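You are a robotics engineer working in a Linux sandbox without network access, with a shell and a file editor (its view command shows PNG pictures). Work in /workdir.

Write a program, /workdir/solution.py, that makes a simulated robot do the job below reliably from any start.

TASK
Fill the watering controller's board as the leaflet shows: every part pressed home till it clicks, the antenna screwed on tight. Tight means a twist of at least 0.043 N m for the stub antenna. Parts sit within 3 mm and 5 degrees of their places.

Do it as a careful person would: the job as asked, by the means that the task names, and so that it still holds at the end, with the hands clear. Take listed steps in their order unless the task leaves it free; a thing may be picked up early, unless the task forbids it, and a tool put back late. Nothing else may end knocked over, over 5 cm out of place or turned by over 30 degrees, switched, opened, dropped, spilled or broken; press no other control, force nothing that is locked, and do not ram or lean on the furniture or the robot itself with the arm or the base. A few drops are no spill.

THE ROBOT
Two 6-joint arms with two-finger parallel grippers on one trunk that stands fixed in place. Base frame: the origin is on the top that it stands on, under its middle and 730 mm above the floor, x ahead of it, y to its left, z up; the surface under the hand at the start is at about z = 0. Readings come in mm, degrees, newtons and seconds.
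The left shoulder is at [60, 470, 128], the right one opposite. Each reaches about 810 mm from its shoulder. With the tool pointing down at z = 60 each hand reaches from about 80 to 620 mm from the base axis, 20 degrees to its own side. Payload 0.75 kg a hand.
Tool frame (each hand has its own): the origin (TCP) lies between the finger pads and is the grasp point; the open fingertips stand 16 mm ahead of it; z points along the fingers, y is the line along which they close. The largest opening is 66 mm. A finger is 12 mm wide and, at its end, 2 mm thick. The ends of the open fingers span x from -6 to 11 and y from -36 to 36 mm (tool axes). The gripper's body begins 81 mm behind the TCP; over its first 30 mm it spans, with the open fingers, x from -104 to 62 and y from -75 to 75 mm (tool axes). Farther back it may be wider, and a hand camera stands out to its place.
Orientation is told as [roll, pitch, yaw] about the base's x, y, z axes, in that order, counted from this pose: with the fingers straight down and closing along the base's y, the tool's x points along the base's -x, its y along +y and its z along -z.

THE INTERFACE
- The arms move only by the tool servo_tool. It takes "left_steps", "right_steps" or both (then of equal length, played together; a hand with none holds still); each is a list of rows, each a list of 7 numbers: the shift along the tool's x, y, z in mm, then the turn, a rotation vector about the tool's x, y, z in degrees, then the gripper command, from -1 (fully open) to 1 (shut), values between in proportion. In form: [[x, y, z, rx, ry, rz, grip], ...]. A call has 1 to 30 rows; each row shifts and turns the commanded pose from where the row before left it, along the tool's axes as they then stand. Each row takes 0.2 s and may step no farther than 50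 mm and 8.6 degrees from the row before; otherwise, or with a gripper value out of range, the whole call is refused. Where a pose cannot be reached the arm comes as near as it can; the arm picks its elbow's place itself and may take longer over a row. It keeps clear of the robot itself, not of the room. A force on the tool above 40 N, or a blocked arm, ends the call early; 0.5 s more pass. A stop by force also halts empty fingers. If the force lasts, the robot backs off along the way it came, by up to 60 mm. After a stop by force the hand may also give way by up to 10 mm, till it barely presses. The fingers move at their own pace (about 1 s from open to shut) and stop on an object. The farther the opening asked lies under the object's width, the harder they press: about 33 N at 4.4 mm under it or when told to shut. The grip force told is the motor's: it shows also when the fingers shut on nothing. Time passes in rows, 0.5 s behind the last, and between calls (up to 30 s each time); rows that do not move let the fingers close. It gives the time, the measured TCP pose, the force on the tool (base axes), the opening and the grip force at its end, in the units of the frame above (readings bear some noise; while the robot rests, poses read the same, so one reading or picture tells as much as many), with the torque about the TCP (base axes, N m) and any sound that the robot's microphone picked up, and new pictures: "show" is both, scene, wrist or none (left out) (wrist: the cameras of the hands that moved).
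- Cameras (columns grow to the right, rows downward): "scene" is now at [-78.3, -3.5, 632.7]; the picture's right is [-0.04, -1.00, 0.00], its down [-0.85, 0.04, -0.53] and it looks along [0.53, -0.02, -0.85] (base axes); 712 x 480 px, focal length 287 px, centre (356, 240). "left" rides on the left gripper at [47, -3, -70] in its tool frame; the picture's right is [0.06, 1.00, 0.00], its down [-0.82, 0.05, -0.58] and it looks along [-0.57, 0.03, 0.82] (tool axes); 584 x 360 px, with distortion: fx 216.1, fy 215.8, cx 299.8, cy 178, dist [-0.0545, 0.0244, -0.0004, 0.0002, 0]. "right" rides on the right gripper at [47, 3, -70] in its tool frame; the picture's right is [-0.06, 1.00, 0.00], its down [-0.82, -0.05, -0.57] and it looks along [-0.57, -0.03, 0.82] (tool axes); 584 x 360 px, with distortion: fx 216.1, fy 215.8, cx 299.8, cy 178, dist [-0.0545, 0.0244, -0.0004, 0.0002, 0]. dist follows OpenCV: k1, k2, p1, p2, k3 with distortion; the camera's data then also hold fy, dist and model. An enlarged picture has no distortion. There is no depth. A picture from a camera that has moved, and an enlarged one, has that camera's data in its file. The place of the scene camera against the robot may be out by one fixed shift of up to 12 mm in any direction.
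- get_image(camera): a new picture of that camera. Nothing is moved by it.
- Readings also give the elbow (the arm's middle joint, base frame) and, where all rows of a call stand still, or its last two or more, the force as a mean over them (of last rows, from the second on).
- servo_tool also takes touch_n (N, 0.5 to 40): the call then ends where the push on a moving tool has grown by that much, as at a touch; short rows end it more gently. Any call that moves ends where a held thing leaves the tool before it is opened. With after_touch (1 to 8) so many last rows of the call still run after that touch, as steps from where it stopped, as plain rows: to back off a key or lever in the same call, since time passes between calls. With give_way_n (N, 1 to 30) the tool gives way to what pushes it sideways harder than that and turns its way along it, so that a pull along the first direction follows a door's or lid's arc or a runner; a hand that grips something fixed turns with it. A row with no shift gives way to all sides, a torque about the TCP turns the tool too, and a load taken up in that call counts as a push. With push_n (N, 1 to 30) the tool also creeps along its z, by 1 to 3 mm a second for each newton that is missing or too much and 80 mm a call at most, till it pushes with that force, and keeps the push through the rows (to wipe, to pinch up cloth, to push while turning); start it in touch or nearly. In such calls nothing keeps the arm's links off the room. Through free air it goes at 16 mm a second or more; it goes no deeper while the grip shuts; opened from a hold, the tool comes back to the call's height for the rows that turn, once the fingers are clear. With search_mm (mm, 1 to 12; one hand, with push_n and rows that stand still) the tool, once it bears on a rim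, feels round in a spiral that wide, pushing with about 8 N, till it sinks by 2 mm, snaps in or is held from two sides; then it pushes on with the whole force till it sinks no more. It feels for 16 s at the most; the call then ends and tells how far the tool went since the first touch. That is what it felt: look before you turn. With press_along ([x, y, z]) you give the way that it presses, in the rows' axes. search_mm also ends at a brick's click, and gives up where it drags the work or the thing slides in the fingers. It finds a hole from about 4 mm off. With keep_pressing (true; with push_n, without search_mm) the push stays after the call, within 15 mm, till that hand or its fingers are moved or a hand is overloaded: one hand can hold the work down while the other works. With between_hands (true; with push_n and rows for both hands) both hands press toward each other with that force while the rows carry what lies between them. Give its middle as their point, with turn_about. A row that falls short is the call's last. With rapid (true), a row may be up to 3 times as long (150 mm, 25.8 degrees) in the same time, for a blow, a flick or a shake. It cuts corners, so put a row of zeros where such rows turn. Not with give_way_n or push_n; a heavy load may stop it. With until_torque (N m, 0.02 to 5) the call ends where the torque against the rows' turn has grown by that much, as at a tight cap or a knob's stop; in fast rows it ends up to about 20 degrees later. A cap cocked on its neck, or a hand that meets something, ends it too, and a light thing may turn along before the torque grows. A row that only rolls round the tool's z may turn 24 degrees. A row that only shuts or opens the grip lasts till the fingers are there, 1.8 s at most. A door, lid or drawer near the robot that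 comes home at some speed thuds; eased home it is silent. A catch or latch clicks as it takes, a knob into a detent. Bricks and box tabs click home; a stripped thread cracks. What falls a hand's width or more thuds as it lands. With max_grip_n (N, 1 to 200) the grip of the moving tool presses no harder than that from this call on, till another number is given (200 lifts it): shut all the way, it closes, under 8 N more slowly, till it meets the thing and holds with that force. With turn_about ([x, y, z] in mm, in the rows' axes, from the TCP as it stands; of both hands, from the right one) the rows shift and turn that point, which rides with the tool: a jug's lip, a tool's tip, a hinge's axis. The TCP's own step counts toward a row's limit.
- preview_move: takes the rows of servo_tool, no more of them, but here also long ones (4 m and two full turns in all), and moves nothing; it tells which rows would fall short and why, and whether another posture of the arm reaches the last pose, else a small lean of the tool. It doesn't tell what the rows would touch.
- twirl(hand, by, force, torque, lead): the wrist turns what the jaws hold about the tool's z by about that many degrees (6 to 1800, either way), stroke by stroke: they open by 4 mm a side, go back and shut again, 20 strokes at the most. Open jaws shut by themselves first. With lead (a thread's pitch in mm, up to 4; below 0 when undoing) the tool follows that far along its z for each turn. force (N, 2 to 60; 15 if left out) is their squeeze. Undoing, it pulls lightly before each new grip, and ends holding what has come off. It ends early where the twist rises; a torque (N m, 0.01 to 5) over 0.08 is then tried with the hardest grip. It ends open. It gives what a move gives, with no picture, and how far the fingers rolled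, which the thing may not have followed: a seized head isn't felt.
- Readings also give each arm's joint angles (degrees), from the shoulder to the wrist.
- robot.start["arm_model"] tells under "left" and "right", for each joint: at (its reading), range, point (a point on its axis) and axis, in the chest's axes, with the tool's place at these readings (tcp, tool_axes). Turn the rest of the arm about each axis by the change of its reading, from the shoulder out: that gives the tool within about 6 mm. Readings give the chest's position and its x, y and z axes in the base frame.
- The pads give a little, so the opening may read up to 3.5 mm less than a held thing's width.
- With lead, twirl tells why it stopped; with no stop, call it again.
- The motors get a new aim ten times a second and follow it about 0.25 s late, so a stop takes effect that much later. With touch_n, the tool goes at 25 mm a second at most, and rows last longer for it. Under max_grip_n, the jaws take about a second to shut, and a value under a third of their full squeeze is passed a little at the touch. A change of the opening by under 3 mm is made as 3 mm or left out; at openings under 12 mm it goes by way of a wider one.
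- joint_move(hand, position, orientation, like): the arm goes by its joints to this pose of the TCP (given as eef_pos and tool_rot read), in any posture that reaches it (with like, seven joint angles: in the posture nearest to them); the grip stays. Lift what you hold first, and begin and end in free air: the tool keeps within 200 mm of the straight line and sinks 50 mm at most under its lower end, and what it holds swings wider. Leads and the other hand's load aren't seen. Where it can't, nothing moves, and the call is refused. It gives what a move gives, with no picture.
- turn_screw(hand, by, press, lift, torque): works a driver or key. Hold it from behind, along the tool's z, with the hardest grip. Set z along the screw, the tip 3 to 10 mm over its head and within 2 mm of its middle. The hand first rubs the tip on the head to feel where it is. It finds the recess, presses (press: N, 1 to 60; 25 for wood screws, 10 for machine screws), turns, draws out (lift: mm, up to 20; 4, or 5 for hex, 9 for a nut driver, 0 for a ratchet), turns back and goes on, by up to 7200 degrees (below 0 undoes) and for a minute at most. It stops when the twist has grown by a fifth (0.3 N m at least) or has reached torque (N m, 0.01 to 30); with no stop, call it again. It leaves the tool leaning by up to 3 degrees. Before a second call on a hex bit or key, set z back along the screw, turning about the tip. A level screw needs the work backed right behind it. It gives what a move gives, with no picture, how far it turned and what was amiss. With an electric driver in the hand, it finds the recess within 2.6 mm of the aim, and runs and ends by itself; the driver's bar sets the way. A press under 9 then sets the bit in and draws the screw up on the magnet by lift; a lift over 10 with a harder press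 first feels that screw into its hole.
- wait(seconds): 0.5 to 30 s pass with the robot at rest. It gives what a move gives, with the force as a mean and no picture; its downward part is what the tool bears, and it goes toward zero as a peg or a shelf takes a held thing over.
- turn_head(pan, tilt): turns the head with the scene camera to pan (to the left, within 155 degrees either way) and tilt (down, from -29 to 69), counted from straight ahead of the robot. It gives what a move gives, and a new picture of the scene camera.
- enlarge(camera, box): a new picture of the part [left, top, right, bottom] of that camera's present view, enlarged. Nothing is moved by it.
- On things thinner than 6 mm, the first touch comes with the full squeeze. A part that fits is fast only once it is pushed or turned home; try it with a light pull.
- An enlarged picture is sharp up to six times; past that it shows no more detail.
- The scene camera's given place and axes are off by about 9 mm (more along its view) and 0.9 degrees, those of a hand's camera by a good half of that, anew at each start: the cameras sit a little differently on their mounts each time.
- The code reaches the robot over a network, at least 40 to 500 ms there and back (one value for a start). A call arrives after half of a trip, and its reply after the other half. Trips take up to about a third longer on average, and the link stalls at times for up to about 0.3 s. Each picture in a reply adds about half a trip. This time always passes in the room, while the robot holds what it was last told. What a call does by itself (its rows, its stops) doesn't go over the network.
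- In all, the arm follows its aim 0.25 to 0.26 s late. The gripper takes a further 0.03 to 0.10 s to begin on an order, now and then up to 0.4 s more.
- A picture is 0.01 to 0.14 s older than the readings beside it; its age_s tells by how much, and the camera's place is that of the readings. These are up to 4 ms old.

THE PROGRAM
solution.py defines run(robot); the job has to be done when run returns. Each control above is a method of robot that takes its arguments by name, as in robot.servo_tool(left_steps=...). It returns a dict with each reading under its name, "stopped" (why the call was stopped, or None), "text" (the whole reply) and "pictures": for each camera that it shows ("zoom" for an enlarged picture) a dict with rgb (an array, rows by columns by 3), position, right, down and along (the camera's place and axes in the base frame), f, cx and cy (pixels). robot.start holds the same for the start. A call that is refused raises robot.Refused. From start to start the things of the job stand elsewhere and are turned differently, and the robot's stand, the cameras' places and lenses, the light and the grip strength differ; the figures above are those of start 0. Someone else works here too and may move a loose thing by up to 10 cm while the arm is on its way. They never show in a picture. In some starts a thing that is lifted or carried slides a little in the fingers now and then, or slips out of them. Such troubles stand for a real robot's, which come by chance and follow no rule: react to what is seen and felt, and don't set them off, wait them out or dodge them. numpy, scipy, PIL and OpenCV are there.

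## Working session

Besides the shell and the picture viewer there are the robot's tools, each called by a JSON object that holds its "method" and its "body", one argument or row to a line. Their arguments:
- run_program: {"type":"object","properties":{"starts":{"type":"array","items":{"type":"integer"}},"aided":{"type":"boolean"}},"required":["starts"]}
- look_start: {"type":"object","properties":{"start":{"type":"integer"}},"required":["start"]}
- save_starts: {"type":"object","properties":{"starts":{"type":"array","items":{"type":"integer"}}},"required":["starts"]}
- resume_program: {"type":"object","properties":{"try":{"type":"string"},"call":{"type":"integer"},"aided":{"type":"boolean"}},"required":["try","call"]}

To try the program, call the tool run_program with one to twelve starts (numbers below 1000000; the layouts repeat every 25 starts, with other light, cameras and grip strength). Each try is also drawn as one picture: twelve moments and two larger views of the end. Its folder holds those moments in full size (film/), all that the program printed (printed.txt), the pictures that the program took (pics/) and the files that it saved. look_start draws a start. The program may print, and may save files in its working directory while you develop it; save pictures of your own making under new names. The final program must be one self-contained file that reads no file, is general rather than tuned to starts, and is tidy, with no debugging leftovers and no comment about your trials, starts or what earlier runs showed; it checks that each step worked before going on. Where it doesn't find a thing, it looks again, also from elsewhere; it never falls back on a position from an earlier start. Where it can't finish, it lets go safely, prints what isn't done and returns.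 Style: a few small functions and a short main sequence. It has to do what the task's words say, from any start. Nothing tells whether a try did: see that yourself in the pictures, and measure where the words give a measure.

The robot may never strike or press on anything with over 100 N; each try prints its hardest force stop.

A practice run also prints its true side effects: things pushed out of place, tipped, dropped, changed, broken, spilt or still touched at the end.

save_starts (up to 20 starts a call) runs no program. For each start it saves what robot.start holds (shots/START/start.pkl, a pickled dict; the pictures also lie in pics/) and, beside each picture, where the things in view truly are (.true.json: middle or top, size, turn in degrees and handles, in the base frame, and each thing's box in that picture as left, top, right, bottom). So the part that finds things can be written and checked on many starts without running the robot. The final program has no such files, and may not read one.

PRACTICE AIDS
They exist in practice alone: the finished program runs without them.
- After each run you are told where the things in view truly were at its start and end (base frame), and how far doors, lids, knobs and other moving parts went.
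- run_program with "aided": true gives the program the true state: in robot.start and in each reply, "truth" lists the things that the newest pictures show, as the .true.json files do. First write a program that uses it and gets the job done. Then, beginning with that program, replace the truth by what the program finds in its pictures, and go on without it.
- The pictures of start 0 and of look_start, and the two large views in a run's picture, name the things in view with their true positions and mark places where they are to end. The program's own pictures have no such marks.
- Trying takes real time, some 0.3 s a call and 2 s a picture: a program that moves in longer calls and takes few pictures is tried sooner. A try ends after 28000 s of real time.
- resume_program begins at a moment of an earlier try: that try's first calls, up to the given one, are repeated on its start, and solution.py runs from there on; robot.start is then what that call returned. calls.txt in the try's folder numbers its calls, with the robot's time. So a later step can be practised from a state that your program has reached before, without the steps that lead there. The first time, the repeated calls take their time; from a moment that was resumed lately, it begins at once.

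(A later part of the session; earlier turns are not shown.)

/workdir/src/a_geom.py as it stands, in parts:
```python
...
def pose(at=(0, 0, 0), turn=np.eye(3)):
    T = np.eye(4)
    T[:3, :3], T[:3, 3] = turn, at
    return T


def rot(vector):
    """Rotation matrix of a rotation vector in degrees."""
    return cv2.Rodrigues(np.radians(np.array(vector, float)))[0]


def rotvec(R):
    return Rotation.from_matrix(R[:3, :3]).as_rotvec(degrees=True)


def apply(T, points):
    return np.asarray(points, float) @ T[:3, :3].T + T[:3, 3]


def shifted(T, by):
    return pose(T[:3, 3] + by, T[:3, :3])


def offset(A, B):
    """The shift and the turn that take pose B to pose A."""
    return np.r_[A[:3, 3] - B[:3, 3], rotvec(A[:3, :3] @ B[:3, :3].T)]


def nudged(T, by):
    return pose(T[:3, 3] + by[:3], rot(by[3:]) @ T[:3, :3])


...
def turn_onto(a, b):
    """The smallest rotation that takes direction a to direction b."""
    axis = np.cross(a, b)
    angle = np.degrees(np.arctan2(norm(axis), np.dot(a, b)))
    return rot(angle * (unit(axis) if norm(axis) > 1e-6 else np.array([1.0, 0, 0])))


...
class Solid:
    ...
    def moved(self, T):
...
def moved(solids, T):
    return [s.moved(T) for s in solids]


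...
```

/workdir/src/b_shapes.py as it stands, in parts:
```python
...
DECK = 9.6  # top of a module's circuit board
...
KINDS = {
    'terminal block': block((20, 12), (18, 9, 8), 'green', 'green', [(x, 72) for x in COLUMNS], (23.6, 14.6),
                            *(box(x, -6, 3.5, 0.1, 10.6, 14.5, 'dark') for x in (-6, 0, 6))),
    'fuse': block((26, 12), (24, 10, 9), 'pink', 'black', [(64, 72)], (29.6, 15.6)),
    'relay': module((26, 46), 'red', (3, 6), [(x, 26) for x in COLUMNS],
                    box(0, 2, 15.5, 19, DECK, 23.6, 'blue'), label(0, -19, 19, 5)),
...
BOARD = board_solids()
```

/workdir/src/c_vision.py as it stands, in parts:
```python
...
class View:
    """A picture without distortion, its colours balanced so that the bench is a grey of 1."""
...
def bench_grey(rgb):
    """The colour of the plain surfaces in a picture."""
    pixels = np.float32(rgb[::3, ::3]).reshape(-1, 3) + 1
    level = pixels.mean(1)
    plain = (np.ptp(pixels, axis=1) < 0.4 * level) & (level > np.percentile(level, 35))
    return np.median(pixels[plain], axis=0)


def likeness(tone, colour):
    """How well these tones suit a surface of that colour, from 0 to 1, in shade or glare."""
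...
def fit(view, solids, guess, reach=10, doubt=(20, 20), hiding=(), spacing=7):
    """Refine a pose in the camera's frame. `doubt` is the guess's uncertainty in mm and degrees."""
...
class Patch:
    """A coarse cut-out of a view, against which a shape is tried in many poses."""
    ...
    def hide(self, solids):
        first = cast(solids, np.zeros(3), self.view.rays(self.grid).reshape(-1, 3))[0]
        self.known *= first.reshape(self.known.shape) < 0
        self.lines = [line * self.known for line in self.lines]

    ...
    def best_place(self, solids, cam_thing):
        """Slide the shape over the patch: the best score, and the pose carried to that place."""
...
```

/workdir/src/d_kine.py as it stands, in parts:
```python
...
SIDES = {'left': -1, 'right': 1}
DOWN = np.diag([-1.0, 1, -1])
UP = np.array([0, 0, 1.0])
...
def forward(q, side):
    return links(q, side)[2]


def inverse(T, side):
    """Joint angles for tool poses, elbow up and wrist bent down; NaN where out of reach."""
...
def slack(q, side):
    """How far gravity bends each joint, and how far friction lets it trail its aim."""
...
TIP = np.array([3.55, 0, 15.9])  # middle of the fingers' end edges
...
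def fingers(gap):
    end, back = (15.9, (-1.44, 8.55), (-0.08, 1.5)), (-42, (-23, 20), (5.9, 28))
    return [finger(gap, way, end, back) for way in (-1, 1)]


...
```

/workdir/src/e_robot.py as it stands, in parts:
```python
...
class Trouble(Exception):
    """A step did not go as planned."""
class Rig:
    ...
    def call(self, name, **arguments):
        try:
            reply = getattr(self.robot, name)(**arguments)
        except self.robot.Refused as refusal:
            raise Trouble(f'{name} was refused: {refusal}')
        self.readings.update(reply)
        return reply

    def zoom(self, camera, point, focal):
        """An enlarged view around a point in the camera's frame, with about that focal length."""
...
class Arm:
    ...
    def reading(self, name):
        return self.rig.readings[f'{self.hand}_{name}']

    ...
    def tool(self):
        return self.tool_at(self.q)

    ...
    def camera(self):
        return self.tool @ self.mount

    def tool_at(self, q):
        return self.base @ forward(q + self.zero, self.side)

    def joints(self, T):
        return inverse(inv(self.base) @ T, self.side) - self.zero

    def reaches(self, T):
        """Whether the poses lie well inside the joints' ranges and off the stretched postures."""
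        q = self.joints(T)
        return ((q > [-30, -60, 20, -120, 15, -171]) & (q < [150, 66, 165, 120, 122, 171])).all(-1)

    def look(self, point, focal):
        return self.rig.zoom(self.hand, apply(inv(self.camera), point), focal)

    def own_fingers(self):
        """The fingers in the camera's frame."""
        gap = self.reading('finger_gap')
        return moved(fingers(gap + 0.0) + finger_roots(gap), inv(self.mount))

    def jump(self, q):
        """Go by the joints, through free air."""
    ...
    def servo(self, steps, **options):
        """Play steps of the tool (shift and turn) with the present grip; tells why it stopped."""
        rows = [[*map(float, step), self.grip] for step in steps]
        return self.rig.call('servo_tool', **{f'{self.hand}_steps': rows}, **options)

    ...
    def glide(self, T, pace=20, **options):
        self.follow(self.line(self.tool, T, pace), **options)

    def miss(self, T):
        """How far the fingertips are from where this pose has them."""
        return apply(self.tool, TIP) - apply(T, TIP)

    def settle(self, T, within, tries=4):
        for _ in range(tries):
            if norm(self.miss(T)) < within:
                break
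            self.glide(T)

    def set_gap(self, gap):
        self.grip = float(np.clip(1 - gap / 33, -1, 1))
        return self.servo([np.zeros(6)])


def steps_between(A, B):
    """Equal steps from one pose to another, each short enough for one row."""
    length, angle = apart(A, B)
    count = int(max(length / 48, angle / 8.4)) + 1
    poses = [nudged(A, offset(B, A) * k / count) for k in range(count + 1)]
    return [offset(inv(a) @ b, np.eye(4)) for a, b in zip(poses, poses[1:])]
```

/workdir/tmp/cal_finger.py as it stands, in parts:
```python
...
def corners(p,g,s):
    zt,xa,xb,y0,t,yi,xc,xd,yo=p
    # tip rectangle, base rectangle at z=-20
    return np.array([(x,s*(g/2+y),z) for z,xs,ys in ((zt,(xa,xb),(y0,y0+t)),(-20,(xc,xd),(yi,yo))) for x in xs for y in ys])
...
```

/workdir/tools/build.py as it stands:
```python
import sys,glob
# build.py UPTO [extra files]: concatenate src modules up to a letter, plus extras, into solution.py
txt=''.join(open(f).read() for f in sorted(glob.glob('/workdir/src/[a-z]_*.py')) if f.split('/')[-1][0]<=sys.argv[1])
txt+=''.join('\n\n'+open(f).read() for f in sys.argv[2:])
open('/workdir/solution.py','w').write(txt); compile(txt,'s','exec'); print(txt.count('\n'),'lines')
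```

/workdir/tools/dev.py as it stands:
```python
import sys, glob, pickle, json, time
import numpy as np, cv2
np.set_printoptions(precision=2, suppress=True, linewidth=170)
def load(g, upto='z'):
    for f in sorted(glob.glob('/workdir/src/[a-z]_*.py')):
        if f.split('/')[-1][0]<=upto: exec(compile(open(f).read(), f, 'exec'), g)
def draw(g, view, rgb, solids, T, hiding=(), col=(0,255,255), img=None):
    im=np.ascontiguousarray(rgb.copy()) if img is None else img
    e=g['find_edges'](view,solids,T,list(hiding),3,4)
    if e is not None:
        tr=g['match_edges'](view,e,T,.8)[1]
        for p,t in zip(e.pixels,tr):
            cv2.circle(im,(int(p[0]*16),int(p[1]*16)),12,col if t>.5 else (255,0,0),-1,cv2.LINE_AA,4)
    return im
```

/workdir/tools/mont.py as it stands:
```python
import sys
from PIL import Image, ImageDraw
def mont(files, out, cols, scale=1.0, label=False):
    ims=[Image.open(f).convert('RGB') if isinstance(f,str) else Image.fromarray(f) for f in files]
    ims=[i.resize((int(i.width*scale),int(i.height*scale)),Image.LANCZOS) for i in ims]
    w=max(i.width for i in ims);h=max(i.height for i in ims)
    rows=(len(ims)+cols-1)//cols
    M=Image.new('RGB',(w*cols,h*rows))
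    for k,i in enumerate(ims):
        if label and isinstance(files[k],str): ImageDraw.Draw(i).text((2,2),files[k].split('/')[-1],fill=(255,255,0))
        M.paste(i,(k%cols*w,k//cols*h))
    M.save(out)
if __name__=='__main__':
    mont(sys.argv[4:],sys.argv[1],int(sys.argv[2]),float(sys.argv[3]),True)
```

View /workdir/tmp/a.png

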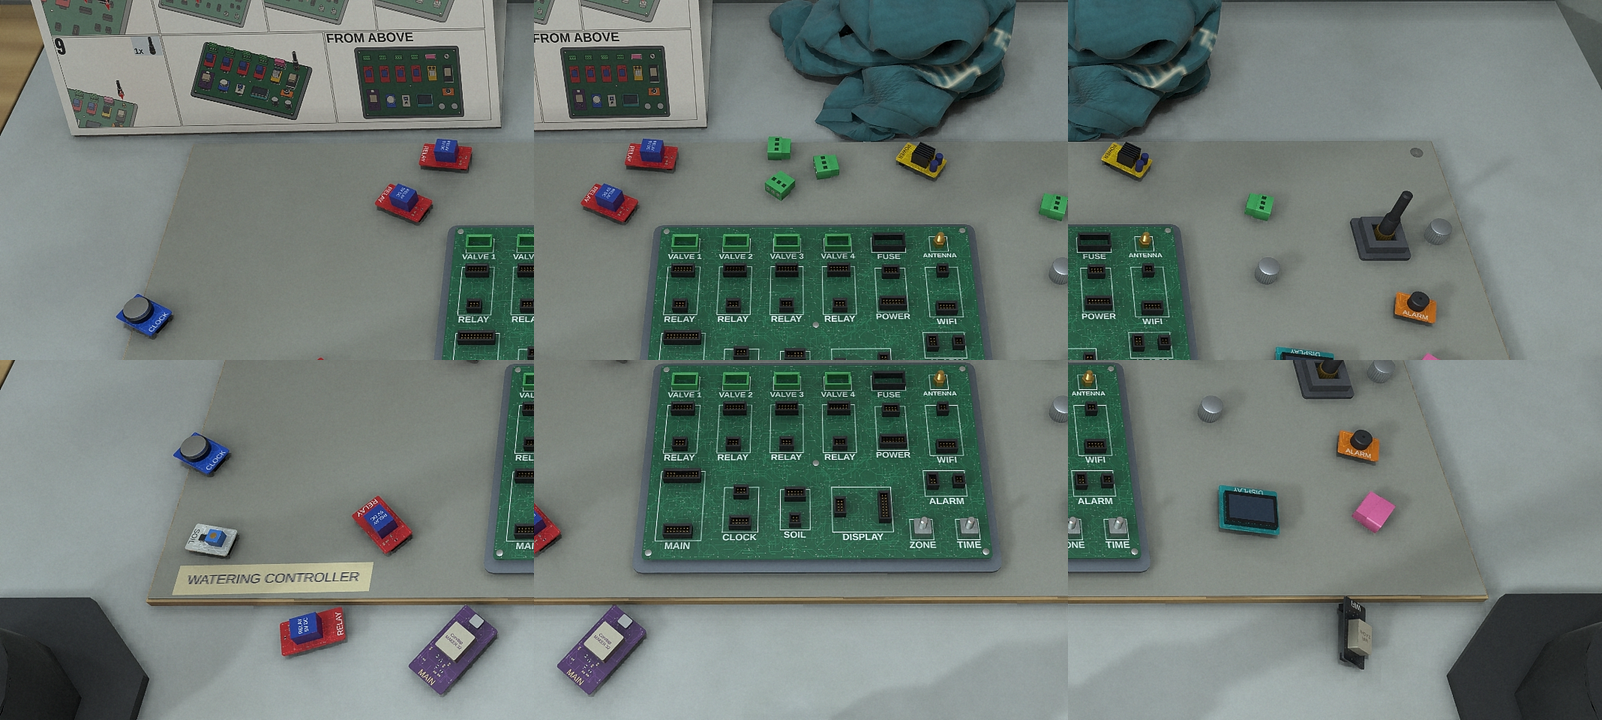

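```bash
cd /workdir; cat > src/f_calibrate.py <<'E'


# ---------------------------------------------------------------- calibration

BOARD_TOP, MAT_TOP = 24.0, 11.0
BOARD_BULK = [s for s in BOARD if s.colour not in ('line', 'any')]
# Views of the board for one arm: place aimed at on its own side, distance, turn and lean of the hand.
SIGHTS = [((-40, 0), 210, 0, (0, 0)), ((-60, 20), 110, 0, (0, 10)), ((-80, -30), 100, -80, (-25, 0)),
          ((-20, 30), 100, 10, (20, -25)), ((-90, 40), 100, 80, (25, 15)), ((-60, -40), 100, 170, (0, -20)),
          ((-90, 0), 90, 120, (-10, 30))]


def parking(arm):
    return inverse(pose((250, -520 * arm.side, 330), DOWN), arm.side)


def on_level(camera, rays, height):
    """Where rays of a camera meet a level plane."""
    rays = rays @ camera[:3, :3].T
    return camera[:3, 3] + rays * (height - camera[2, 3]) / np.minimum(rays[..., 2:], -0.05)


def level(T):
    """The board's pose with the tilt and the height that it must have."""
    return pose((*T[:2, 3], BOARD_TOP), turn_onto(T[:3, 2], UP) @ T[:3, :3])


def board_guesses(view):
    """Poses of the board that suit the largest green patch in the picture."""
    green = cv2.morphologyEx(np.uint8(likeness(view.tones, 'board') > 0.5), cv2.MORPH_OPEN, np.ones((3, 3)))
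    green = cv2.morphologyEx(green, cv2.MORPH_CLOSE, np.ones((5, 5)))
    for outline in cv2.findContours(green, cv2.RETR_EXTERNAL, cv2.CHAIN_APPROX_SIMPLE)[0]:
        ground = on_level(view.read, view.rays(outline[:, 0]), BOARD_TOP)
        middle, size, angle = cv2.minAreaRect(np.float32(ground[:, :2]))
        if 200 < max(size) < 350 and 130 < min(size) < 260:
            angle += 90 * (size[1] > size[0])
            yield from (pose((*middle, BOARD_TOP), rot([0, 0, angle + half])) for half in (0, 180))


def search_board(view, guess, hiding, radius):
    """Fit the board where the guess may be out by `radius` mm and some degrees."""
    ray = view.rays(view.size / 2)
    centre = ray * (guess[:3, 3] @ guess[:3, 2]) / (ray @ guess[:3, 2])
    span = 0.5 * centre[2] * view.size[1] / view.f + 30
    patch = Patch(view, centre, span + radius, span / 60)
    patch.hide(hiding)
    near = [s for s in BOARD_BULK if norm(apply(guess, s.middle) - centre) + s.radius < span * 1.3 or span > 130]
    tries = [patch.best_place(near, pose(turn=rot(ray * turn)) @ guess) for turn in (-6, -3, 0, 3, 6)]
    return fit(view, BOARD, max(tries, key=lambda t: t[0])[1], 20, hiding=hiding)


def calibrate(arm, board):
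    """Learn the joints' zero errors and the camera's true place from views of board and fingers."""
    nominal, sights, tips = arm.mount, [], []

    def adopt(x):
        arm.base, arm.zero, arm.mount = pose(x[:3]), x[3:9], nominal @ nudged(np.eye(4), x[9:])

    def whitened(T, found, floor):
        spread = found.spread + np.diag(np.repeat(np.square(floor), 3))
        return np.linalg.solve(np.linalg.cholesky(spread), offset(T, found.pose))

    def misses(x):
        adopt(x)
        return np.concatenate(
            [x / [15, 15, 3, 1, 0.4, 0.4, 2, 2, 2, 4, 4, 4, 0.7, 0.7, 0.7]]
            + [whitened(inv(arm.tool_at(q) @ arm.mount) @ board, found, (0.4, 0.12)) for q, found in sights]
            + [whitened(inv(arm.mount), found, (0.1, 0.1)) for found in tips])

    x = np.zeros(15)
    for (u, v), distance, turn, lean in SIGHTS:
        target = apply(board, (-arm.side * u, v, 0))
        R = rot([-arm.side * lean[0], lean[1], 0]) @ rot([0, 0, -arm.side * turn]) @ DOWN
        T = pose(target - R[:, 2] * distance, R)
        if not arm.reaches(T):
            continue
        arm.jump(arm.joints(T))
        view = arm.look(target, 260 if distance > 150 else 380)
        found = search_board(view, inv(arm.camera) @ board, arm.own_fingers(), 50 if len(sights) < 3 else 20)
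        if found.score > 0.55:
            sights.append((arm.q, found))
        x = least_squares(misses, x, loss='soft_l1').x
        adopt(x)
        print(arm.hand, 'sight', round(found.score, 2), x.round(1))
    return x
E
cat > tmp/t3.py <<'E'
import sys; sys.path.insert(0,'tools')
from dev import *
from mont import mont
load(globals(),'f')
M=pickle.load(open('tmp/mounts.pkl','rb'))
for st,h,nom,mount in M:
    P=pickle.load(open(f'runs/008_start{st}/data.pkl','rb'))
    F=[d for d in P['out'] if d['tag']=='finger' and d['hand']==h]
    grey=bench_grey(F[0]['pic']['rgb']); v=View(F[0]['pic'],grey)
    t=time.time()
    f=fit(v,fingers(66),inv(nom),40,(5,1))
    print(st,h,round(f.score,2),offset(inv(f.pose),mount),np.sqrt(np.diag(f.spread)),time.time()-t)
for st in range(25):
    S=pickle.load(open(f'shots/{st}/start.pkl','rb')); p=S['pictures']['scene']
    v=View(p,bench_grey(p['rgb'])); print(st,[(g[:2,3].round(),rotvec(g)[2].round()) for g in board_guesses(v)][::2],end=' ')
E
python tmp/t3.py
```

```text
0 left 0.93 [-0.04  0.58  0.59  0.   -0.07  0.62] [0.1  0.09 0.2  0.2  0.3  0.08] 0.014180898666381836
0 right 0.84 [ 0.07  0.01 -0.22  0.08 -0.03 -0.01] [0.11 0.09 0.22 0.23 0.32 0.08] 0.012445449829101562
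2 left 0.91 [-0.35  0.33  0.41 -0.11  0.13  0.66] [0.08 0.08 0.17 0.21 0.25 0.07] 0.013003349304199219
2 right 0.91 [-0.04 -0.13  1.33  0.09  0.   -0.37] [0.09 0.08 0.17 0.21 0.28 0.07] 0.012980937957763672
4 left 0.92 [-0.14  0.22  0.23 -0.2   0.08  0.73] [0.08 0.08 0.16 0.2  0.24 0.07] 0.012852907180786133
4 right 0.89 [ 0.14  0.59  0.4   0.05 -0.07  0.74] [0.11 0.09 0.22 0.22 0.32 0.08] 0.012706995010375977
8 left 0.9 [-0.32 -1.03  0.17 -0.25  0.09 -0.73] [0.09 0.08 0.19 0.2  0.28 0.08] 0.012687444686889648
8 right 0.89 [ 0.24 -1.45  0.09  0.01 -0.19 -1.59] [0.11 0.08 0.19 0.21 0.31 0.08] 0.012547492980957031
0 [(array([330., -72.]), np.float64(90.0))] 1 [(array([267., -14.]), np.float64(90.0))] 2 [(array([364.,  61.]), np.float64(91.0))] 3 [(array([282., -13.]), np.float64(90.0))] 4 [(array([269., -13.]), np.float64(90.0))] 5 [(array([350., -60.]), np.float64(90.0))] 6 [(array([340., -22.]), np.float64(91.0))] 7 [(array([275., -12.]), np.float64(90.0))] 8 [(array([305.,  -3.]), np.float64(90.0))] 9 [(array([323., -64.]), np.float64(89.0))] 10 [(array([339.,  40.]), np.float64(90.0))] 11 [(array([293., -11.]), np.float64(90.0))] 12 [(array([340., -24.]), np.float64(90.0))] 13 [(array([350., -55.]), np.float64(89.0))] 14 [(array([349., -74.]), np.float64(89.0))] 15 [(array([335.,  36.]), np.float64(90.0))] 16 [(array([274.,  -7.]), np.float64(90.0))] 17 [(array([327., -75.]), np.float64(90.0))] 18 [(array([281., -23.]), np.float64(90.0))] 19 [(array([292., -22.]), np.float64(90.0))] 20 [(array([330., -62.]), np.float64(90.0))] 21 [(array([322., -54.]), np.float64(90.0))] 22 [(array([349.,  41.]), np.float64(90.0))] 23 [(array([328., -52.]), np.float64(90.0))] 24 [(array([337., -72.]), np.float64(90.0))] 
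```

```bash
cd /workdir; python - <<'E'
s=open('/workdir/src/f_calibrate.py').read()
s=s.replace("""    x = np.zeros(15)
    for (u, v)""","""    x = np.zeros(15)
    for (u, v)""").replace("""        view = arm.look(target, 260 if distance > 150 else 380)
""","""        if not tips:
            tips = see_fingers(arm)
            x = least_squares(misses, x).x
            adopt(x)
        view = arm.look(target, 260 if distance > 150 else 380)
""").replace('''def calibrate(arm, board):''','''def see_fingers(arm):
    """The fit of the open fingers in the hand's own picture, if it is a good one."""
    view = arm.look(apply(arm.tool, (0, 0, 5)), 420)
    found = fit(view, fingers(arm.reading('finger_gap')), inv(arm.mount), 40, (5, 1))
    return [found] if found.score > 0.7 else []


def find_board(rig):
    """The board's pose and the scene camera's, with the board level at its known height."""
    picture = rig.call('get_image', camera='scene')['pictures']['scene']
    whole = View(picture, rig.greys['scene'])
    guesses = [inv(whole.read) @ guess for guess in board_guesses(whole)]
    if not guesses:
        raise Trouble('the board is not in view')
    view = rig.zoom('scene', guesses[0][:3, 3], 1150)
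    found = max((search_board(view, guess, [], 20) for guess in guesses), key=lambda f: f.score)
    if found.score < 0.45:
        raise Trouble('the board is not clear to see')
    print('board', round(found.score, 2))
    board = level(whole.read @ found.pose)
    return board, board @ inv(found.pose)


def calibrate(arm, board):''')
open('/workdir/src/f_calibrate.py','w').write(s)
E
cat > exp/common.py <<'E'
import pickle, time
np.set_printoptions(precision=2, suppress=True, linewidth=170)
NAMES={'valve relay':'relay','terminal block':'terminal block','power module':'power module','wireless board':'wireless board','main controller':'main controller','timer board':'clock board','soil sensor board':'soil board','display module':'display','alarm buzzer':'alarm'}
def setup(robot,hands):
    rig=Rig(robot); arms={h:Arm(rig,h) for h in SIDES}
    for a in arms.values(): a.jump(parking(a))
    truth=rig.call('turn_head',pan=0,tilt=58)['truth']
    board,scene=find_board(rig)
    tb=[t for t in truth if t['name']=='carrier board'][0]
    W=board@inv(pose([*tb['centre'][:2],24],rot([0,0,tb['yaw']])))
    parts=[]
    for t in truth:
        if t['name'] in NAMES:
            k=KINDS[NAMES[t['name']]]; R=rot([0,0,t['yaw']])
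            parts.append((NAMES[t['name']],W@pose(np.array(t['centre'])-R@k.middle,R),t))
    for h in hands:
        calibrate(arms[h],board); arms[h].jump(parking(arms[h]))
    return rig,arms,board,parts
def txt(r): return r['text'].replace('\n',' | ')[:700]
E
cat > exp/insert1.py <<'E'
def run(robot):
    rig,arms,board,parts=setup(robot,['left']); arm=arms['left']
    print(parts[0][2])
    seats={n:list(k.seats) for n,k in KINDS.items()}; count=0
    for name,P,t in parts:
        if name not in('relay','main controller','clock board','soil board') or P[1,3]<60 or t.get('tilt',0)>3: continue
        k=KINDS[name]
        if abs(t['centre'][2]-k.middle[2]-11)>1 and abs(t['centre'][2]-k.middle[2])>1: continue
        S=board@pose((*seats[name][0],0))
        opts=[]
        for turn in (0,90,180,270):
            R=rot([0,0,turn])@DOWN; G=pose(np.r_[k.handle.middle[:2],DECK+2]-R@TIP,R)
            if arm.reaches(shifted(P@G,[0,0,70])) and arm.reaches(P@G) and arm.reaches(shifted(S@G,[0,0,70])): opts.append((turn,G))
        if not opts: print('no grasp',name); continue
        turn,G=opts[count%len(opts)]; seats[name].pop(0); count+=1
        width=np.ptp(k.handle.corners@G[:3,1])
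        print('==',name,turn,width)
        arm.set_gap(width+14)
        arm.jump(arm.joints(shifted(P@G,[0,0,90])))
        arm.glide(shifted(P@G,[0,0,40]))
        v=arm.look(P[:3,3],560); guess=inv(arm.camera)@P
        pa=Patch(v,apply(guess,k.middle),50); pa.hide(arm.own_fingers())
        f=fit(v,k.solids,pa.best_place(k.solids,guess)[1],12,hiding=arm.own_fingers())
        print('part',round(f.score,2),offset(arm.camera@f.pose,P)); P=arm.camera@f.pose
        arm.glide(shifted(P@G,[0,0,14])); print('pre',arm.miss(shifted(P@G,[0,0,14])))
        arm.glide(P@G,5); print('at',arm.miss(P@G)); arm.settle(P@G,1); print('at',arm.miss(P@G))
        r=arm.set_gap(0); print('grip',arm.reading('finger_gap'),arm.reading('finger_force'),arm.miss(P@G))
        arm.glide(shifted(P@G,[0,0,90]))
        arm.jump(arm.joints(shifted(S@G,[0,0,90])))
        H=inv(G)
        for it,z in enumerate((22,12)):
            T=shifted(S@inv(H),[0,0,z]); arm.glide(T,15); print('over',arm.miss(T))
            v=arm.look(apply(arm.tool,[0,0,35]),420)
            f=fit(v,k.solids,inv(arm.mount)@H,14,(3,4),hiding=arm.own_fingers())
            print('held',round(f.score,2),offset(arm.mount@f.pose,H)); H=arm.mount@f.pose
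            b=fit(v,BOARD,inv(arm.camera)@board,14,(3,1),hiding=arm.own_fingers()+moved(k.solids,f.pose))
            S2=arm.camera@b.pose@inv(board)@S; print('board',round(b.score,2),offset(S2,S),'part-seat',offset(inv(S2)@arm.tool@H,np.eye(4)))
            S=S2
        T=shifted(S@inv(H),[0,0,10]); arm.glide(T); arm.settle(T,.7); print('aligned',offset(inv(S)@arm.tool@H,np.eye(4)))
        if count%2:
            r=arm.servo([np.zeros(6)]*8,push_n=20); arm.aim=None
        else:
            r=arm.servo([np.zeros(6)]*3,push_n=20,search_mm=3); arm.aim=None
        print(txt(r)); print('pushed',offset(inv(S)@arm.tool@H,np.eye(4)))
        v=arm.look(apply(arm.tool,[0,0,35]),420)
        f=fit(v,k.solids,inv(arm.mount)@H,14,(3,4),hiding=arm.own_fingers())
        b=fit(v,BOARD,inv(arm.camera)@board,14,(3,1),hiding=arm.own_fingers()+moved(k.solids,f.pose))
        print('seen',round(f.score,2),round(b.score,2),offset(inv(b.pose@inv(board)@S)@f.pose,np.eye(4)),'slid',offset(arm.mount@f.pose,H))
        r=arm.set_gap(width+12); print('opened',offset(inv(S)@arm.tool@H,np.eye(4)),r['stopped'])
        arm.glide(shifted(arm.tool,[0,0,90])); print('up',offset(inv(S)@arm.tool@H,np.eye(4)))
        if count==4: break
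E
python tools/build.py f exp/common.py exp/insert1.py
```

```text
918 lines
```

{"method": "run_program", "body": {
  "starts": [1],
  "aided": true
}}

```text
start 1: the program ran to its end; ended at 154 s after 109 calls; force stops 0; side effects: none; picture: runs/010_start1/film.png
truly, at the start (base frame, mm): carrier board middle [278.0, -15.0, 26.0], turned -90.0 degrees; valve relay middle [339.0, 161.0, 23.0], turned -100.0 degrees; terminal block middle [420.0, -197.0, 17.0], turned 122.0 degrees; valve relay middle [291.0, 233.0, 23.0], turned 127.0 degrees; terminal block middle [466.0, -5.0, 17.0], turned 16.0 degrees; valve relay middle [302.0, 328.0, 23.0], turned 145.0 degrees; terminal block middle [411.0, -86.0, 17.0], turned -114.0 degrees; valve relay middle [433.0, 145.0, 23.0], turned -133.0 degrees; terminal block middle [452.0, -126.0, 17.0], turned -139.0 degrees; power module middle [462.0, -218.0, 23.0], turned 5.0 degrees; wireless board middle [131.0, -24.0, 9.0], turned -139.0 degrees; main controller middle [127.0, 159.0, 10.0], turned 123.0 degrees; timer board middle [189.0, 380.0, 20.0], turned 93.0 degrees; soil sensor board middle [180.0, 267.0, 21.0], turned -32.0 degrees; display module middle [116.0, -168.0, 8.0], turned -169.0 degrees; alarm buzzer middle [246.0, -207.0, 21.0], turned 96.0 degrees
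truly, at the end (base frame, mm): carrier board middle [279.0, -15.0, 26.0], turned -90.0 degrees; valve relay middle [305.0, 97.0, 36.0], turned -90.0 degrees; terminal block middle [420.0, -197.0, 17.0], turned 122.0 degrees; valve relay middle [304.0, 53.0, 37.0], turned -90.0 degrees; valve relay middle [305.0, 9.0, 36.0], turned -90.0 degrees; terminal block middle [411.0, -86.0, 17.0], turned -114.0 degrees; valve relay middle [305.0, -35.0, 37.0], turned -90.0 degrees; terminal block middle [452.0, -126.0, 17.0], turned -139.0 degrees; power module middle [462.0, -218.0, 23.0], turned 5.0 degrees; wireless board middle [131.0, -24.0, 9.0], turned -139.0 degrees; main controller middle [127.0, 159.0, 10.0], turned 123.0 degrees; timer board middle [189.0, 380.0, 20.0], turned 93.0 degrees; soil sensor board middle [180.0, 267.0, 21.0], turned -32.0 degrees; display module middle [116.0, -168.0, 8.0], turned -169.0 degrees; alarm buzzer middle [246.0, -207.0, 21.0], turned 96.0 degrees; plug-in fuse middle [247.0, -320.0, 17.0], turned -86.0 degrees
-0.91 11.22  0.36  0.23  0.  ]
aligned [ 0.14 -0.54  8.86 -0.14  0.23  0.01]
time: 112.7 | left_eef_pos: [301.8, 10.7, 54.3] | left_tool_rot: [2.7, -1.4, -178.0] | left_force: [-1.9, 5.0, 23.0] | left_mean force: [3.7, -5.52, 11.9] | left_ft_torque: [0.74, 0.25, 0.0] | left_finger_gap: 14.4 | left_finger_force: 33.2 | left_joint angles: [61.3, 35.9, 0.0, 70.0, 2.5, 72.3, -117.5] | left_elbow: [168.1, 273.1, 336.0] | right_eef_pos: [247.3, -519.8, 329.6] | right_tool_rot: [0.1, 0.3, 0.0] | right_force: [0.2, 0.3, 0.3] | right_mean force: [0.25, -0.01, 0.08] | right_ft_torque: [0.01, -0.05, -0.03] | right_finger_gap: 65.9 | right_finger_force: 0.1 | right_joint angles: [-14.9, -27.4, 0.0, 96.4, 0.0, 111.4, -15.0] | right_elbow: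 [-21.9, -447.9, 422.2] | left joints allo
pushed [ 0.36  0.17  0.88  0.67 -1.06 -0.08]
seen 0.77 0.76 [ 0.22  0.08  1.32  0.7  -0.35 -0.08] slid [-0.22 -0.23  0.02  0.55 -0.31 -0.04]
opened [ 6.69  0.6   0.36  1.5  -2.26 -0.12] None
up [ 5.86 -1.3  62.2   0.3   0.15 -0.21]
== relay 0 19.0
part 0.74 [-1.13  0.77 -0.65 -0.06  0.61 -0.49]
pre [-0.27 -0.98 -0.01]
at [ 1.84  0.58 -0.17]
at [ 0.61  0.03 -0.35]
grip 17.9 32.9 [ 0.51  0.03 -0.05]
over [-2.38  0.02 -1.34]
held 0.89 [ 0.18  0.04 -0.44 -0.27  0.59 -0.33]
board 0.73 [ 0.24 -0.03 -0.2  -0.19  0.33  0.09] part-seat [-0.24 -2.68 21.28  0.74  1.08  0.16]
over [0.87 0.68 0.18]
held 0.85 [ 0.03  0.06  0.1  -0.25  0.16  0.04]
board 0.7 [ 0.34 -0.01 -0.25 -0.19  0.28  0.03] part-seat [-0.62  0.51 12.32  0.79  0.34  0.11]
aligned [-0.03  0.37  9.54  0.1   0.02  0.39]
time: 151.2 | left_eef_pos: [305.2, -36.8, 62.0] | left_tool_rot: [-1.7, -2.3, -84.7] | left_force: [-7.3, 21.1, 5.0] | left_mean force: [-0.8, 2.23, 11.46] | left_ft_torque: [-0.07, -0.13, -0.08] | left_finger_gap: 17.9 | left_finger_force: 33.5 | left_joint angles: [63.3, 46.7, 0.0, 48.8, 2.4, 83.0, -21.7] | left_elbow: [176.0, 237.9, 290.1] | right_eef_pos: [247.3, -519.8, 329.6] | right_tool_rot: [0.1, 0.3, 0.0] | right_force: [0.3, 0.1, 1.0] | right_mean force: [0.04, 0.01, 0.08] | right_ft_torque: [-0.02, 0.01, -0.04] | right_finger_gap: 65.9 | right_finger_force: 0.0 | right_joint angles: [-14.9, -27.4, 0.0, 96.4, 0.0, 111.4, -15.0] | right_elbow: [-21.9, -447.9, 422.2] | left joints 
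pushed [ 0.63 -0.58  8.18  1.28 -0.77  3.72]
seen 0.85 0.74 [-0.18 -0.97  9.06  0.82  0.47  3.34] slid [ 0.67 -0.18 -0.77  0.67  1.03  0.35]
opened [ 2.99 -6.28  1.5   0.75 -0.21  3.42] None
up [  5.75 -16.89  89.7    0.53  -0.26   3.66]
```

```bash
cd /workdir; cut -c1-260 runs/010_start1/printed.txt; tail -12 runs/010_start1/calls.txt | cut -c1-250; ls runs/010_start1/pics | tail
```

```text
board 0.81
left sight 0.69 [-16.3   1.6  -1.    0.6   0.1   0.1  -1.5  -0.4  -0.6   3.    1.5  -0.6   0.2  -0.1  -0.2]
left sight 0.82 [-24.4  -0.7  -0.4  -0.    0.1   0.2  -2.   -0.7  -1.3   3.2   1.5  -0.6   0.2  -0.1  -0.2]
left sight 0.79 [-19.5   3.1   1.    0.6   0.1   0.5  -2.   -1.3  -0.8   2.8   1.9  -0.6   0.4   0.1  -0.2]
left sight 0.84 [-22.6   1.1   1.8   0.1   0.2   0.5  -1.9  -1.2  -1.3   2.9   1.7  -0.6   0.3   0.   -0.2]
left sight 0.85 [-23.6  -0.    1.6  -0.2   0.2   0.5  -1.8  -1.   -1.4   3.2   1.6  -0.7   0.3  -0.2  -0.3]
left sight 0.79 [-22.4   0.6   2.   -0.    0.2   0.5  -1.8  -1.   -1.3   3.3   1.6  -0.7   0.3  -0.2  -0.3]
{'name': 'valve relay', 'centre': [339.0, 161.0, 23.0], 'size': [26.0, 46.0, 24.0], 'yaw': -100.0, 'tilt': 0, 'foot_top_z': [11.0, 35.0]}
== relay 0 19.0
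part 0.79 [-1.35  0.58  0.15 -0.21  0.5   0.09]
pre [ 1.01 -0.09  1.55]
at [ 0.44  0.36 -1.2 ]
at [-1.37  1.2  -1.62]
grip 17.9 33.0 [-0.18  2.74 -1.81]
over [-0.93 -0.88  0.39]
held 0.89 [-1.62 -0.   -1.59 -0.08  0.48  0.02]
board 0.85 [-0.6   0.1  -0.45 -0.14  0.34 -0.01] part-seat [ 2.65 -0.48 24.41  0.5   0.57 -0.19]
over [0.88 0.53 0.29]
held 0.9 [-0.05  0.1   0.15 -0.35  0.04 -0.19]
board 0.88 [-0.41  0.26 -0.34 -0.11  0.32 -0.04] part-seat [-0.16  1.22 12.5   0.45  0.2   0.47]
aligned [-0.42  0.04  9.49  0.25  0.2   0.16]
time: 47.1 | left_eef_pos: [305.3, 96.1, 52.4] | left_tool_rot: [-2.1, -1.7, -87.8] | left_force: [-1.5, 4.0, 22.1] | left_mean force: [-0.87, 2.44, 18.76] | left_ft_torque: [0.79, 0.14, -0.03] | left_finger_gap: 17.9 | left_finger_force: 33.0 | left_joint ang
pushed [ 0.14  0.44  0.81  0.54 -0.3   0.1 ]
seen 0.88 0.87 [0.03 1.06 1.5  0.72 0.18 0.04] slid [ 0.1  -0.05 -0.    0.16  0.27  0.07]
opened [ 1.08 -4.69  1.03  0.06 -0.34  0.8 ] None
up [ 1.75 -3.15 79.04  0.14 -0.24  0.09]
== relay 180 19.000000000000004
part 0.87 [-1.45  0.14  0.58 -0.3   0.4   0.48]
pre [-0.44 -0.1  -1.46]
at [-0.79  0.46 -0.03]
at [-0.79  0.46 -0.03]
grip 17.9 32.4 [-0.37  0.51 -1.13]
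over [-0.38 -0.74  1.3 ]
held 0.84 [-0.51  0.15 -0.58 -1.01  0.7  -0.02]
board 0.73 [-0.02 -0.02 -0.22 -0.34  0.33 -0.02] part-seat [ 0.33 -0.63 24.1  -0.55 -0.25 -0.12]
over [-0.73 -1.15  0.46]
held 0.78 [ 0.15  0.17 -0.56 -0.66 -0.26 -0.24]
board 0.71 [-0.12  0.22 -0.09 -0.04  0.33 -0.02] part-seat [ 1.59 -0.93 13.08 -0.29  0.34  0.09]
aligned [-0.93 -1.57  9.54 -0.1   0.04  0.05]
time: 87.2 | left_eef_pos: [304.5, 57.8, 54.1] | left_tool_rot: [-1.3, 3.6, 92.2] | left_force: [-2.8, 4.8, 13.0] | left_mean force: [1.13, -2.09, 11.08] | left_ft_torque: [-0.2, -0.16, -0.03] | left_finger_gap: 17.9 | left_finger_force: 32.9 | left_joint angl
pushed [ 0.77 -0.06  1.98  1.94 -3.05  0.17]
seen 0.8 0.72 [ 0.61  0.09  2.18  2.33 -2.84  0.04] slid [-0.13 -0.04  0.15  0.09 -0.1   0.13]
opened [-0.6   3.17  1.64  1.96 -3.15  0.67] None
up [-4.57 -2.72 68.3   0.27 -0.12  0.2 ]
== relay 270 15.500000000000004
part 0.86 [-1.83  0.45 -0.03  0.03  0.45  0.13]
pre [-0.18  0.36 -1.13]
at [-0.84  0.51  0.74]
at [-0.52 -0.14 -0.15]
grip 14.2 33.1 [-0.37 -0.15 -0.35]
over [-1.61  0.08  0.26]
held 0.76 [-0.18 -0.32  0.03  0.86 -0.33  0.21]
board 0.77 [-0.08  0.12 -0.16 -0.13  0.23 -0.  ] part-seat [-0.28 -1.81 22.39 -0.1   1.14 -0.48]
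over [-0.94 -0.25 -1.41]
held 0.78 [ 0.15  0.08 -0.2  -0.01  0.13 -0.15]
board 0.78 [-0.01  0.16 -0.43 -0.12  0.31  0.01] part-seat [ 0.5  -0.91 11.22  0.36  0.23  0.  ]
aligned [ 0.14 -0.54  8.86 -0.14  0.23  0.01]
time: 112.7 | left_eef_pos: [301.8, 10.7, 54.3] | left_tool_rot: [2.7, -1.4, -178.0] | left_force: [-1.9, 5.0, 23.0] | left_mean force: [3.7, -5.52, 11.9] | left_ft_torque: [0.74, 0.25, 0.0] | left_finger_gap: 14.4 | left_finger_force: 33.2 | left_joint angles
pushed [ 0.36  0.17  0.88  0.67 -1.06 -0.08]
seen 0.77 0.76 [ 0.22  0.08  1.32  0.7  -0.35 -0.08] slid [-0.22 -0.23  0.02  0.55 -0.31 -0.04]
opened [ 6.69  0.6   0.36  1.5  -2.26 -0.12] None
up [ 5.86 -1.3  62.2   0.3   0.15 -0.21]
== relay 0 19.0
part 0.74 [-1.13  0.77 -0.65 -0.06  0.61 -0.49]
pre [-0.27 -0.98 -0.01]
at [ 1.84  0.58 -0.17]
at [ 0.61  0.03 -0.35]
grip 17.9 32.9 [ 0.51  0.03 -0.05]
over [-2.38  0.02 -1.34]
held 0.89 [ 0.18  0.04 -0.44 -0.27  0.59 -0.33]
board 0.73 [ 0.24 -0.03 -0.2  -0.19  0.33  0.09] part-seat [-0.24 -2.68 21.28  0.74  1.08  0.16]
over [0.87 0.68 0.18]
held 0.85 [ 0.03  0.06  0.1  -0.25  0.16  0.04]
board 0.7 [ 0.34 -0.01 -0.25 -0.19  0.28  0.03] part-seat [-0.62  0.51 12.32  0.79  0.34  0.11]
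aligned [-0.03  0.37  9.54  0.1   0.02  0.39]
time: 151.2 | left_eef_pos: [305.2, -36.8, 62.0] | left_tool_rot: [-1.7, -2.3, -84.7] | left_force: [-7.3, 21.1, 5.0] | left_mean force: [-0.8, 2.23, 11.46] | left_ft_torque: [-0.07, -0.13, -0.08] | left_finger_gap: 17.9 | left_finger_force: 33.5 | left_joint 
pushed [ 0.63 -0.58  8.18  1.28 -0.77  3.72]
seen 0.85 0.74 [-0.18 -0.97  9.06  0.82  0.47  3.34] slid [ 0.67 -0.18 -0.77  0.67  1.03  0.35]
opened [ 2.99 -6.28  1.5   0.75 -0.21  3.42] None
up [  5.75 -16.89  89.7    0.53  -0.26   3.66]
98 127.3 s servo_tool
99 129.0 s joint_move
100 130.6 s servo_tool
101 130.7 s enlarge
102 131.7 s servo_tool
103 131.8 s enlarge
104 132.7 s servo_tool
105 133.5 s servo_tool
106 151.2 s servo_tool
107 151.2 s enlarge
108 152.4 s servo_tool
109 154.0 s servo_tool
099_zoom.json
099_zoom.png
106_zoom.json
106_zoom.png
118_zoom.json
118_zoom.png
120_zoom.json
120_zoom.png
126_zoom.json
126_zoom.png
```

```bash
cd /workdir; cat > tmp/stiff.py <<'E'
import sys; sys.path.insert(0,'tools')
from dev import *
load(globals(),'e')
def jac(q,s):
    T=forward(q,s); return np.array([offset(forward(q+np.eye(6)[i]*.01,s),T)/.01 for i in range(6)]).T*np.array([1e-3*57.3]*3+[1]*3)[:,None]
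res=pickle.load(open('tmp/arm.pkl','rb'))
for (st,h),rows in res.items():
    s=SIDES[h]; X=[];Y=[];S=[]
    for r in rows:
        if r['r'][h+'_joint angles'][5]<10: continue
        q=inverse(r['tool'],s); qc=inverse(pose(*r['cmd']),s)
        tau=jac(q,s).T@np.r_[r['r'][h+'_force'],r['r'][h+'_ft_torque']]
        X.append(tau);Y.append(q-qc);S.append(slack(q,s)[0])
    X,Y,S=map(np.array,(X,Y,S))
    out=[]
    for j in range(6):
        A=np.c_[X[:,j],S[:,j]]; c=np.linalg.lstsq(A,Y[:,j],rcond=None)[0]; out.append('%.3f*t%+.2fs(%.2f)'%(c[0],c[1],(A@c-Y[:,j]).std()))
    print(st,h,*out, np.abs(X).mean(0))
E
python tmp/stiff.py; grep -c . runs/010_start1/calls.txt; ls runs/010_start1
```

```text
0 left -0.102*t+0.00s(0.10) nan*t+nans(nan) nan*t+nans(nan) nan*t+nans(nan) nan*t+nans(nan) nan*t+nans(nan) [0.89 0.98 4.14 0.31 3.21 0.03]
0 right -0.008*t+0.00s(0.14) -0.420*t+1.36s(0.72) 0.113*t+1.10s(0.24) -0.006*t+1.88s(0.18) -0.050*t+1.70s(0.21) 2.794*t+0.00s(0.23) [0.72 0.94 3.94 0.19 2.81 0.04]
2 left -0.009*t+0.00s(0.16) -0.213*t+0.98s(0.75) 0.109*t+0.76s(0.17) -0.069*t+2.09s(0.23) -0.034*t+3.49s(0.19) 1.725*t+0.00s(0.27) [0.65 0.82 3.27 0.2  2.37 0.04]
2 right 0.045*t+0.00s(0.15) nan*t+nans(nan) nan*t+nans(nan) nan*t+nans(nan) nan*t+nans(nan) nan*t+nans(nan) [0.78 1.28 4.1  0.14 3.41 0.03]
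4 left -0.069*t+0.00s(0.12) -0.227*t+1.00s(0.66) 0.099*t+0.56s(0.36) 0.149*t+2.20s(0.19) -0.020*t+3.93s(0.32) 0.698*t+0.00s(0.23) [0.86 1.2  3.89 0.21 2.81 0.03]
4 right 0.037*t+0.00s(0.15) -0.161*t+1.20s(0.80) 0.101*t+1.11s(0.17) 0.474*t+1.55s(0.24) -0.021*t+1.31s(0.19) 1.168*t+0.00s(0.24) [0.69 0.83 3.78 0.21 2.83 0.04]
8 left -0.050*t+0.00s(0.10) -0.090*t+0.78s(0.77) 0.117*t+1.04s(0.29) 0.079*t+1.79s(0.16) -0.046*t+1.44s(0.23) 1.674*t+0.00s(0.22) [0.78 1.1  3.56 0.22 2.55 0.04]
8 right 0.026*t+0.00s(0.14) -0.511*t+1.33s(0.62) 0.102*t+1.11s(0.29) 0.433*t+1.75s(0.16) -0.016*t+2.18s(0.24) 0.905*t+0.00s(0.25) [0.74 0.8  3.94 0.22 2.86 0.04]
109
calls.txt
film
film.png
pics
printed.txt
solution.py
```

```bash
cd /workdir; cat > tmp/stiff.py <<'E'
import sys; sys.path.insert(0,'tools')
from dev import *
load(globals(),'e')
def jac(q,s):
    T=forward(q,s); return np.array([offset(forward(q+np.eye(6)[i]*.01,s),T)/.01 for i in range(6)]).T*np.array([1e-3*57.3]*3+[1]*3)[:,None]
res=pickle.load(open('tmp/arm.pkl','rb'))
for (st,h),rows in list(res.items())[:2]:
    s=SIDES[h]
    for r in rows[:10]:
        if r['r'][h+'_joint angles'][5]<10: continue
        q=inverse(r['tool'],s); qc=inverse(pose(*r['cmd']),s); J=jac(q,s)
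        print(q-qc-slack(q,s)[0], np.array(r['r'][h+'_force']), np.array(r['r'][h+'_ft_torque']), J[:3].T@r['r'][h+'_force'], J[3:].T@r['r'][h+'_ft_torque'])
E
python tmp/stiff.py
```

```text
[-0.18 -0.94  0.71 -0.11 -0.32  0.01] [-12.   10.4  -3.3] [-0.03 -0.25  0.12] [ 1.77  1.65  4.74 -0.5   3.17 -0.  ] [-0.12 -0.2  -0.2  -0.12 -0.25  0.  ]
[ 0.13 -0.98  0.6   0.28 -0.02 -0.34] [-6.6 19.  -4.1] [ 0.01  0.12 -0.02] [-0.44  2.38  4.91  0.24  4.09  0.  ] [ 0.02  0.05  0.05  0.11  0.04 -0.01]
[-0.14  0.85 -0.53 -0.07  0.23  0.34] [  4.8 -15.7  -2.1] [0.12 0.1  0.17] [ 1.43  0.57 -4.03 -0.36 -3.05  0.  ] [-0.17  0.14  0.14  0.12  0.19  0.1 ]
[ 0.06 -1.04  0.67 -0.29 -0.17 -0.01] [-12.7  17.2  -4.2] [-0.12 -0.16  0.01] [ 0.81  2.39  5.57 -0.05  4.35  0.  ] [-0.01 -0.19 -0.19 -0.06 -0.19 -0.03]
[-0.22  0.89 -0.4   0.32 -0.23 -0.07] [  6.7 -21.3  -1.6] [-0.22  0.06 -0.06] [ 1.3  -0.02 -4.85 -0.05 -4.47  0.  ] [ 0.06 -0.19 -0.19  0.11 -0.2  -0.01]
[-0.29  0.84 -0.43  0.13 -0.05  0.15] [  4.8 -17.   -1.4] [ 0.25 -0.05  0.08] [ 0.95 -0.23 -4.65 -0.46 -3.47 -0.  ] [-0.08  0.23  0.23 -0.07  0.26 -0.02]
[-0.12 -0.96  0.59 -0.24 -0.28  0.2 ] [-10.4 -14.3  -3.7] [ 0.05 -0.15  0.01] [ 0.34  1.65  4.76 -0.18  3.43 -0.  ] [ 0.01 -0.13 -0.13 -0.09 -0.13 -0.02]
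[ 0.01  0.87 -0.68  0.23  0.31  0.22] [ 6.8 15.6  0.2] [-0.2   0.16 -0.11] [ 0.59 -0.17 -4.53 -0.32 -3.38  0.  ] [-0.11  0.24  0.24  0.1   0.26  0.04]
[-0.17 -0.95  0.52 -0.24 -0.28 -0.26] [-16.9 -13.3  -2.5] [ 0.08 -0.22 -0.07] [ 1.75  1.38  4.1  -0.17  3.44 -0.  ] [-0.07 -0.22 -0.22 -0.07 -0.23  0.01]
[ 0.01  0.79 -0.28  0.39  0.09 -0.17] [ 6.  22.8 -1. ] [-0.24  0.15 -0.12] [ 2.14 -0.25 -4.72 -0.3  -4.7   0.  ] [-0.12  0.27  0.27  0.1   0.29 -0.04]
[ 0.05  0.96 -0.68 -0.14  0.37 -0.29] [ 6.1 17.2  0. ] [-0.27  0.06 -0.06] [ 0.79 -0.64 -5.03 -0.19 -3.6   0.  ] [-0.06  0.27  0.27 -0.02  0.28 -0.  ]
[ 0.02 -0.94  0.67 -0.05 -0.34  0.59] [ -2.5 -14.7  -1.5] [0.24 0.03 0.1 ] [-1.51  1.39  4.5   0.29  2.98  0.  ] [ 0.1  -0.23 -0.23  0.05 -0.26 -0.  ]
[-0.31  0.69  0.88 -0.35 -0.57  0.06] [ 1.3  3.2 -5. ] [ 0.06 -0.14  0.02] [ 0.3   2.56  0.76  0.18 -0.61  0.  ] [ 0.02 -0.12 -0.12 -0.09 -0.12 -0.01]
[ 0.06  0.86 -0.52  0.24  0.26 -0.48] [ 9.7 13.6 -1.8] [-0.25  0.12 -0.03] [ 1.01  0.15 -4.31 -0.12 -3.32  0.  ] [-0.03  0.27  0.27 -0.04  0.27 -0.04]
[-0.13 -0.84  0.22  0.05 -0.13  0.16] [-11.1 -21.7  -5.7] [ 0.23 -0.17  0.01] [-0.53  3.1   5.34  0.1   4.89 -0.  ] [ 0.01 -0.28 -0.28 -0.05 -0.28  0.03]
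[-0.11  0.79 -0.54 -0.1   0.37  0.39] [ 6.1 14.  -0.5] [-0.26  0.02 -0.04] [ 0.25 -0.24 -4.33 -0.11 -2.94 -0.  ] [-0.04  0.25  0.25 -0.07  0.25 -0.01]
```

```bash
cd /workdir; cat > tmp/stiff.py <<'E'
import sys; sys.path.insert(0,'tools')
from dev import *
load(globals(),'e')
def jac(q,s,back):
    f=lambda q:forward(q,s)@pose((0,0,-back))
    return np.array([offset(f(q+np.eye(6)[i]*.01),f(q))/.01 for i in range(6)]).T*np.array([1e-3*57.3]*3+[1]*3)[:,None]
res=pickle.load(open('tmp/arm.pkl','rb'))
X=[];Y=[];S=[];Z=[]
for (st,h),rows in list(res.items()):
    s=SIDES[h]
    for r in rows:
        if r['r'][h+'_joint angles'][5]<10: continue
        q=inverse(r['tool'],s); qc=inverse(pose(*r['cmd']),s); J=jac(q,s,200)
        if np.isnan(qc).any() or abs(q-qc).max()>5: continue
        X.append(np.r_[(J[:3].T@r['r'][h+'_force'])[:3],(J[3:].T@r['r'][h+'_ft_torque'])[3:]]); Y.append(q-qc); S.append(slack(q,s)[0])
X,Y,S=map(np.array,(X,Y,S))
for j in range(6):
    A=np.c_[Y[:,j],S[:,j],np.ones(len(S))]; c=np.linalg.lstsq(A,X[:,j],rcond=None)[0]; print(j,c,(A@c-X[:,j]).std(),X[:,j].std())
E
python tmp/stiff.py
cat > exp/press.py <<'E'
def jac(q,s):
    f=lambda q:forward(q,s)@pose(TIP)
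    return np.array([offset(f(q+np.eye(6)[i]*.01),f(q))/.01 for i in range(6)]).T*np.array([1e-3*57.3]*3+[1]*3)[:,None]
def run(robot):
    rig,arms,board,parts=setup(robot,['left']); arm=arms['left']; s=arm.side
    arm.set_gap(0); log=[]
    C=np.array([.6,.25,.3,2,1.3,6])
    for spot,R in (((-90,-10),DOWN),((-90,-10),rot([0,-35,0])@rot([0,0,180])@DOWN),((-90,-10),rot([35,0,0])@rot([0,0,90])@DOWN),((-46,-10),rot([-30,0,0])@rot([0,0,90])@DOWN)):
        T=pose(apply(board,(*spot,0))+[0,0,5*np.hypot(R[0,2],R[1,2])]-R@TIP,R)
        if not arm.reaches(shifted(T,[0,0,60])): print('no'); continue
        arm.jump(arm.joints(shifted(T,[0,0,60]))); arm.glide(shifted(T,[0,0,12])); arm.glide(T,4)
        q0=arm.q; aim0=arm.aim.copy(); d=C*(jac(q0,s)[:3].T@[0,0,-1.]); T0=arm.tool
        print('pose',q0.round(),'d',d,'trail',arm.trail)
        for F in (0,4,8,12,16,20,24):
            aim=aim0+d*F
            r=arm.servo(steps_between(forward(arm.aim,s),forward(aim,s))+[np.zeros(6)]*3); arm.aim=aim
            print(F,offset(arm.tool@pose(TIP),T0@pose(TIP)),arm.q-aim-slack(q0,s)[0],np.array(r['left_mean force']),np.array(r['left_ft_torque']),r['stopped'])
            log.append((F,arm.q,aim,r['left_mean force'],r['left_ft_torque']))
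            if r['stopped']: break
        arm.glide(shifted(T,[0,0,60]))
    print(r['text']); print(list(r))
    pickle.dump(log,open('log.pkl','wb'))
E
python tools/build.py f exp/common.py exp/press.py
```

```text
0 [0.53 0.   0.  ] 0.23801295832035613 0.25047572427706416
1 [ 2.71 -2.03  0.11] 0.5898435756651704 2.2932524452857836
2 [ 1.58  7.53 -4.08] 0.8325681159270387 1.251802612737042
3 [0.27 0.04 0.01] 0.06847812807513973 0.11331577788041394
4 [ 0.42  0.51 -0.02] 0.18870065747256493 0.23642405342094044
5 [0.05 0.   0.  ] 0.045648073133399227 0.04724045612043728
889 lines
```

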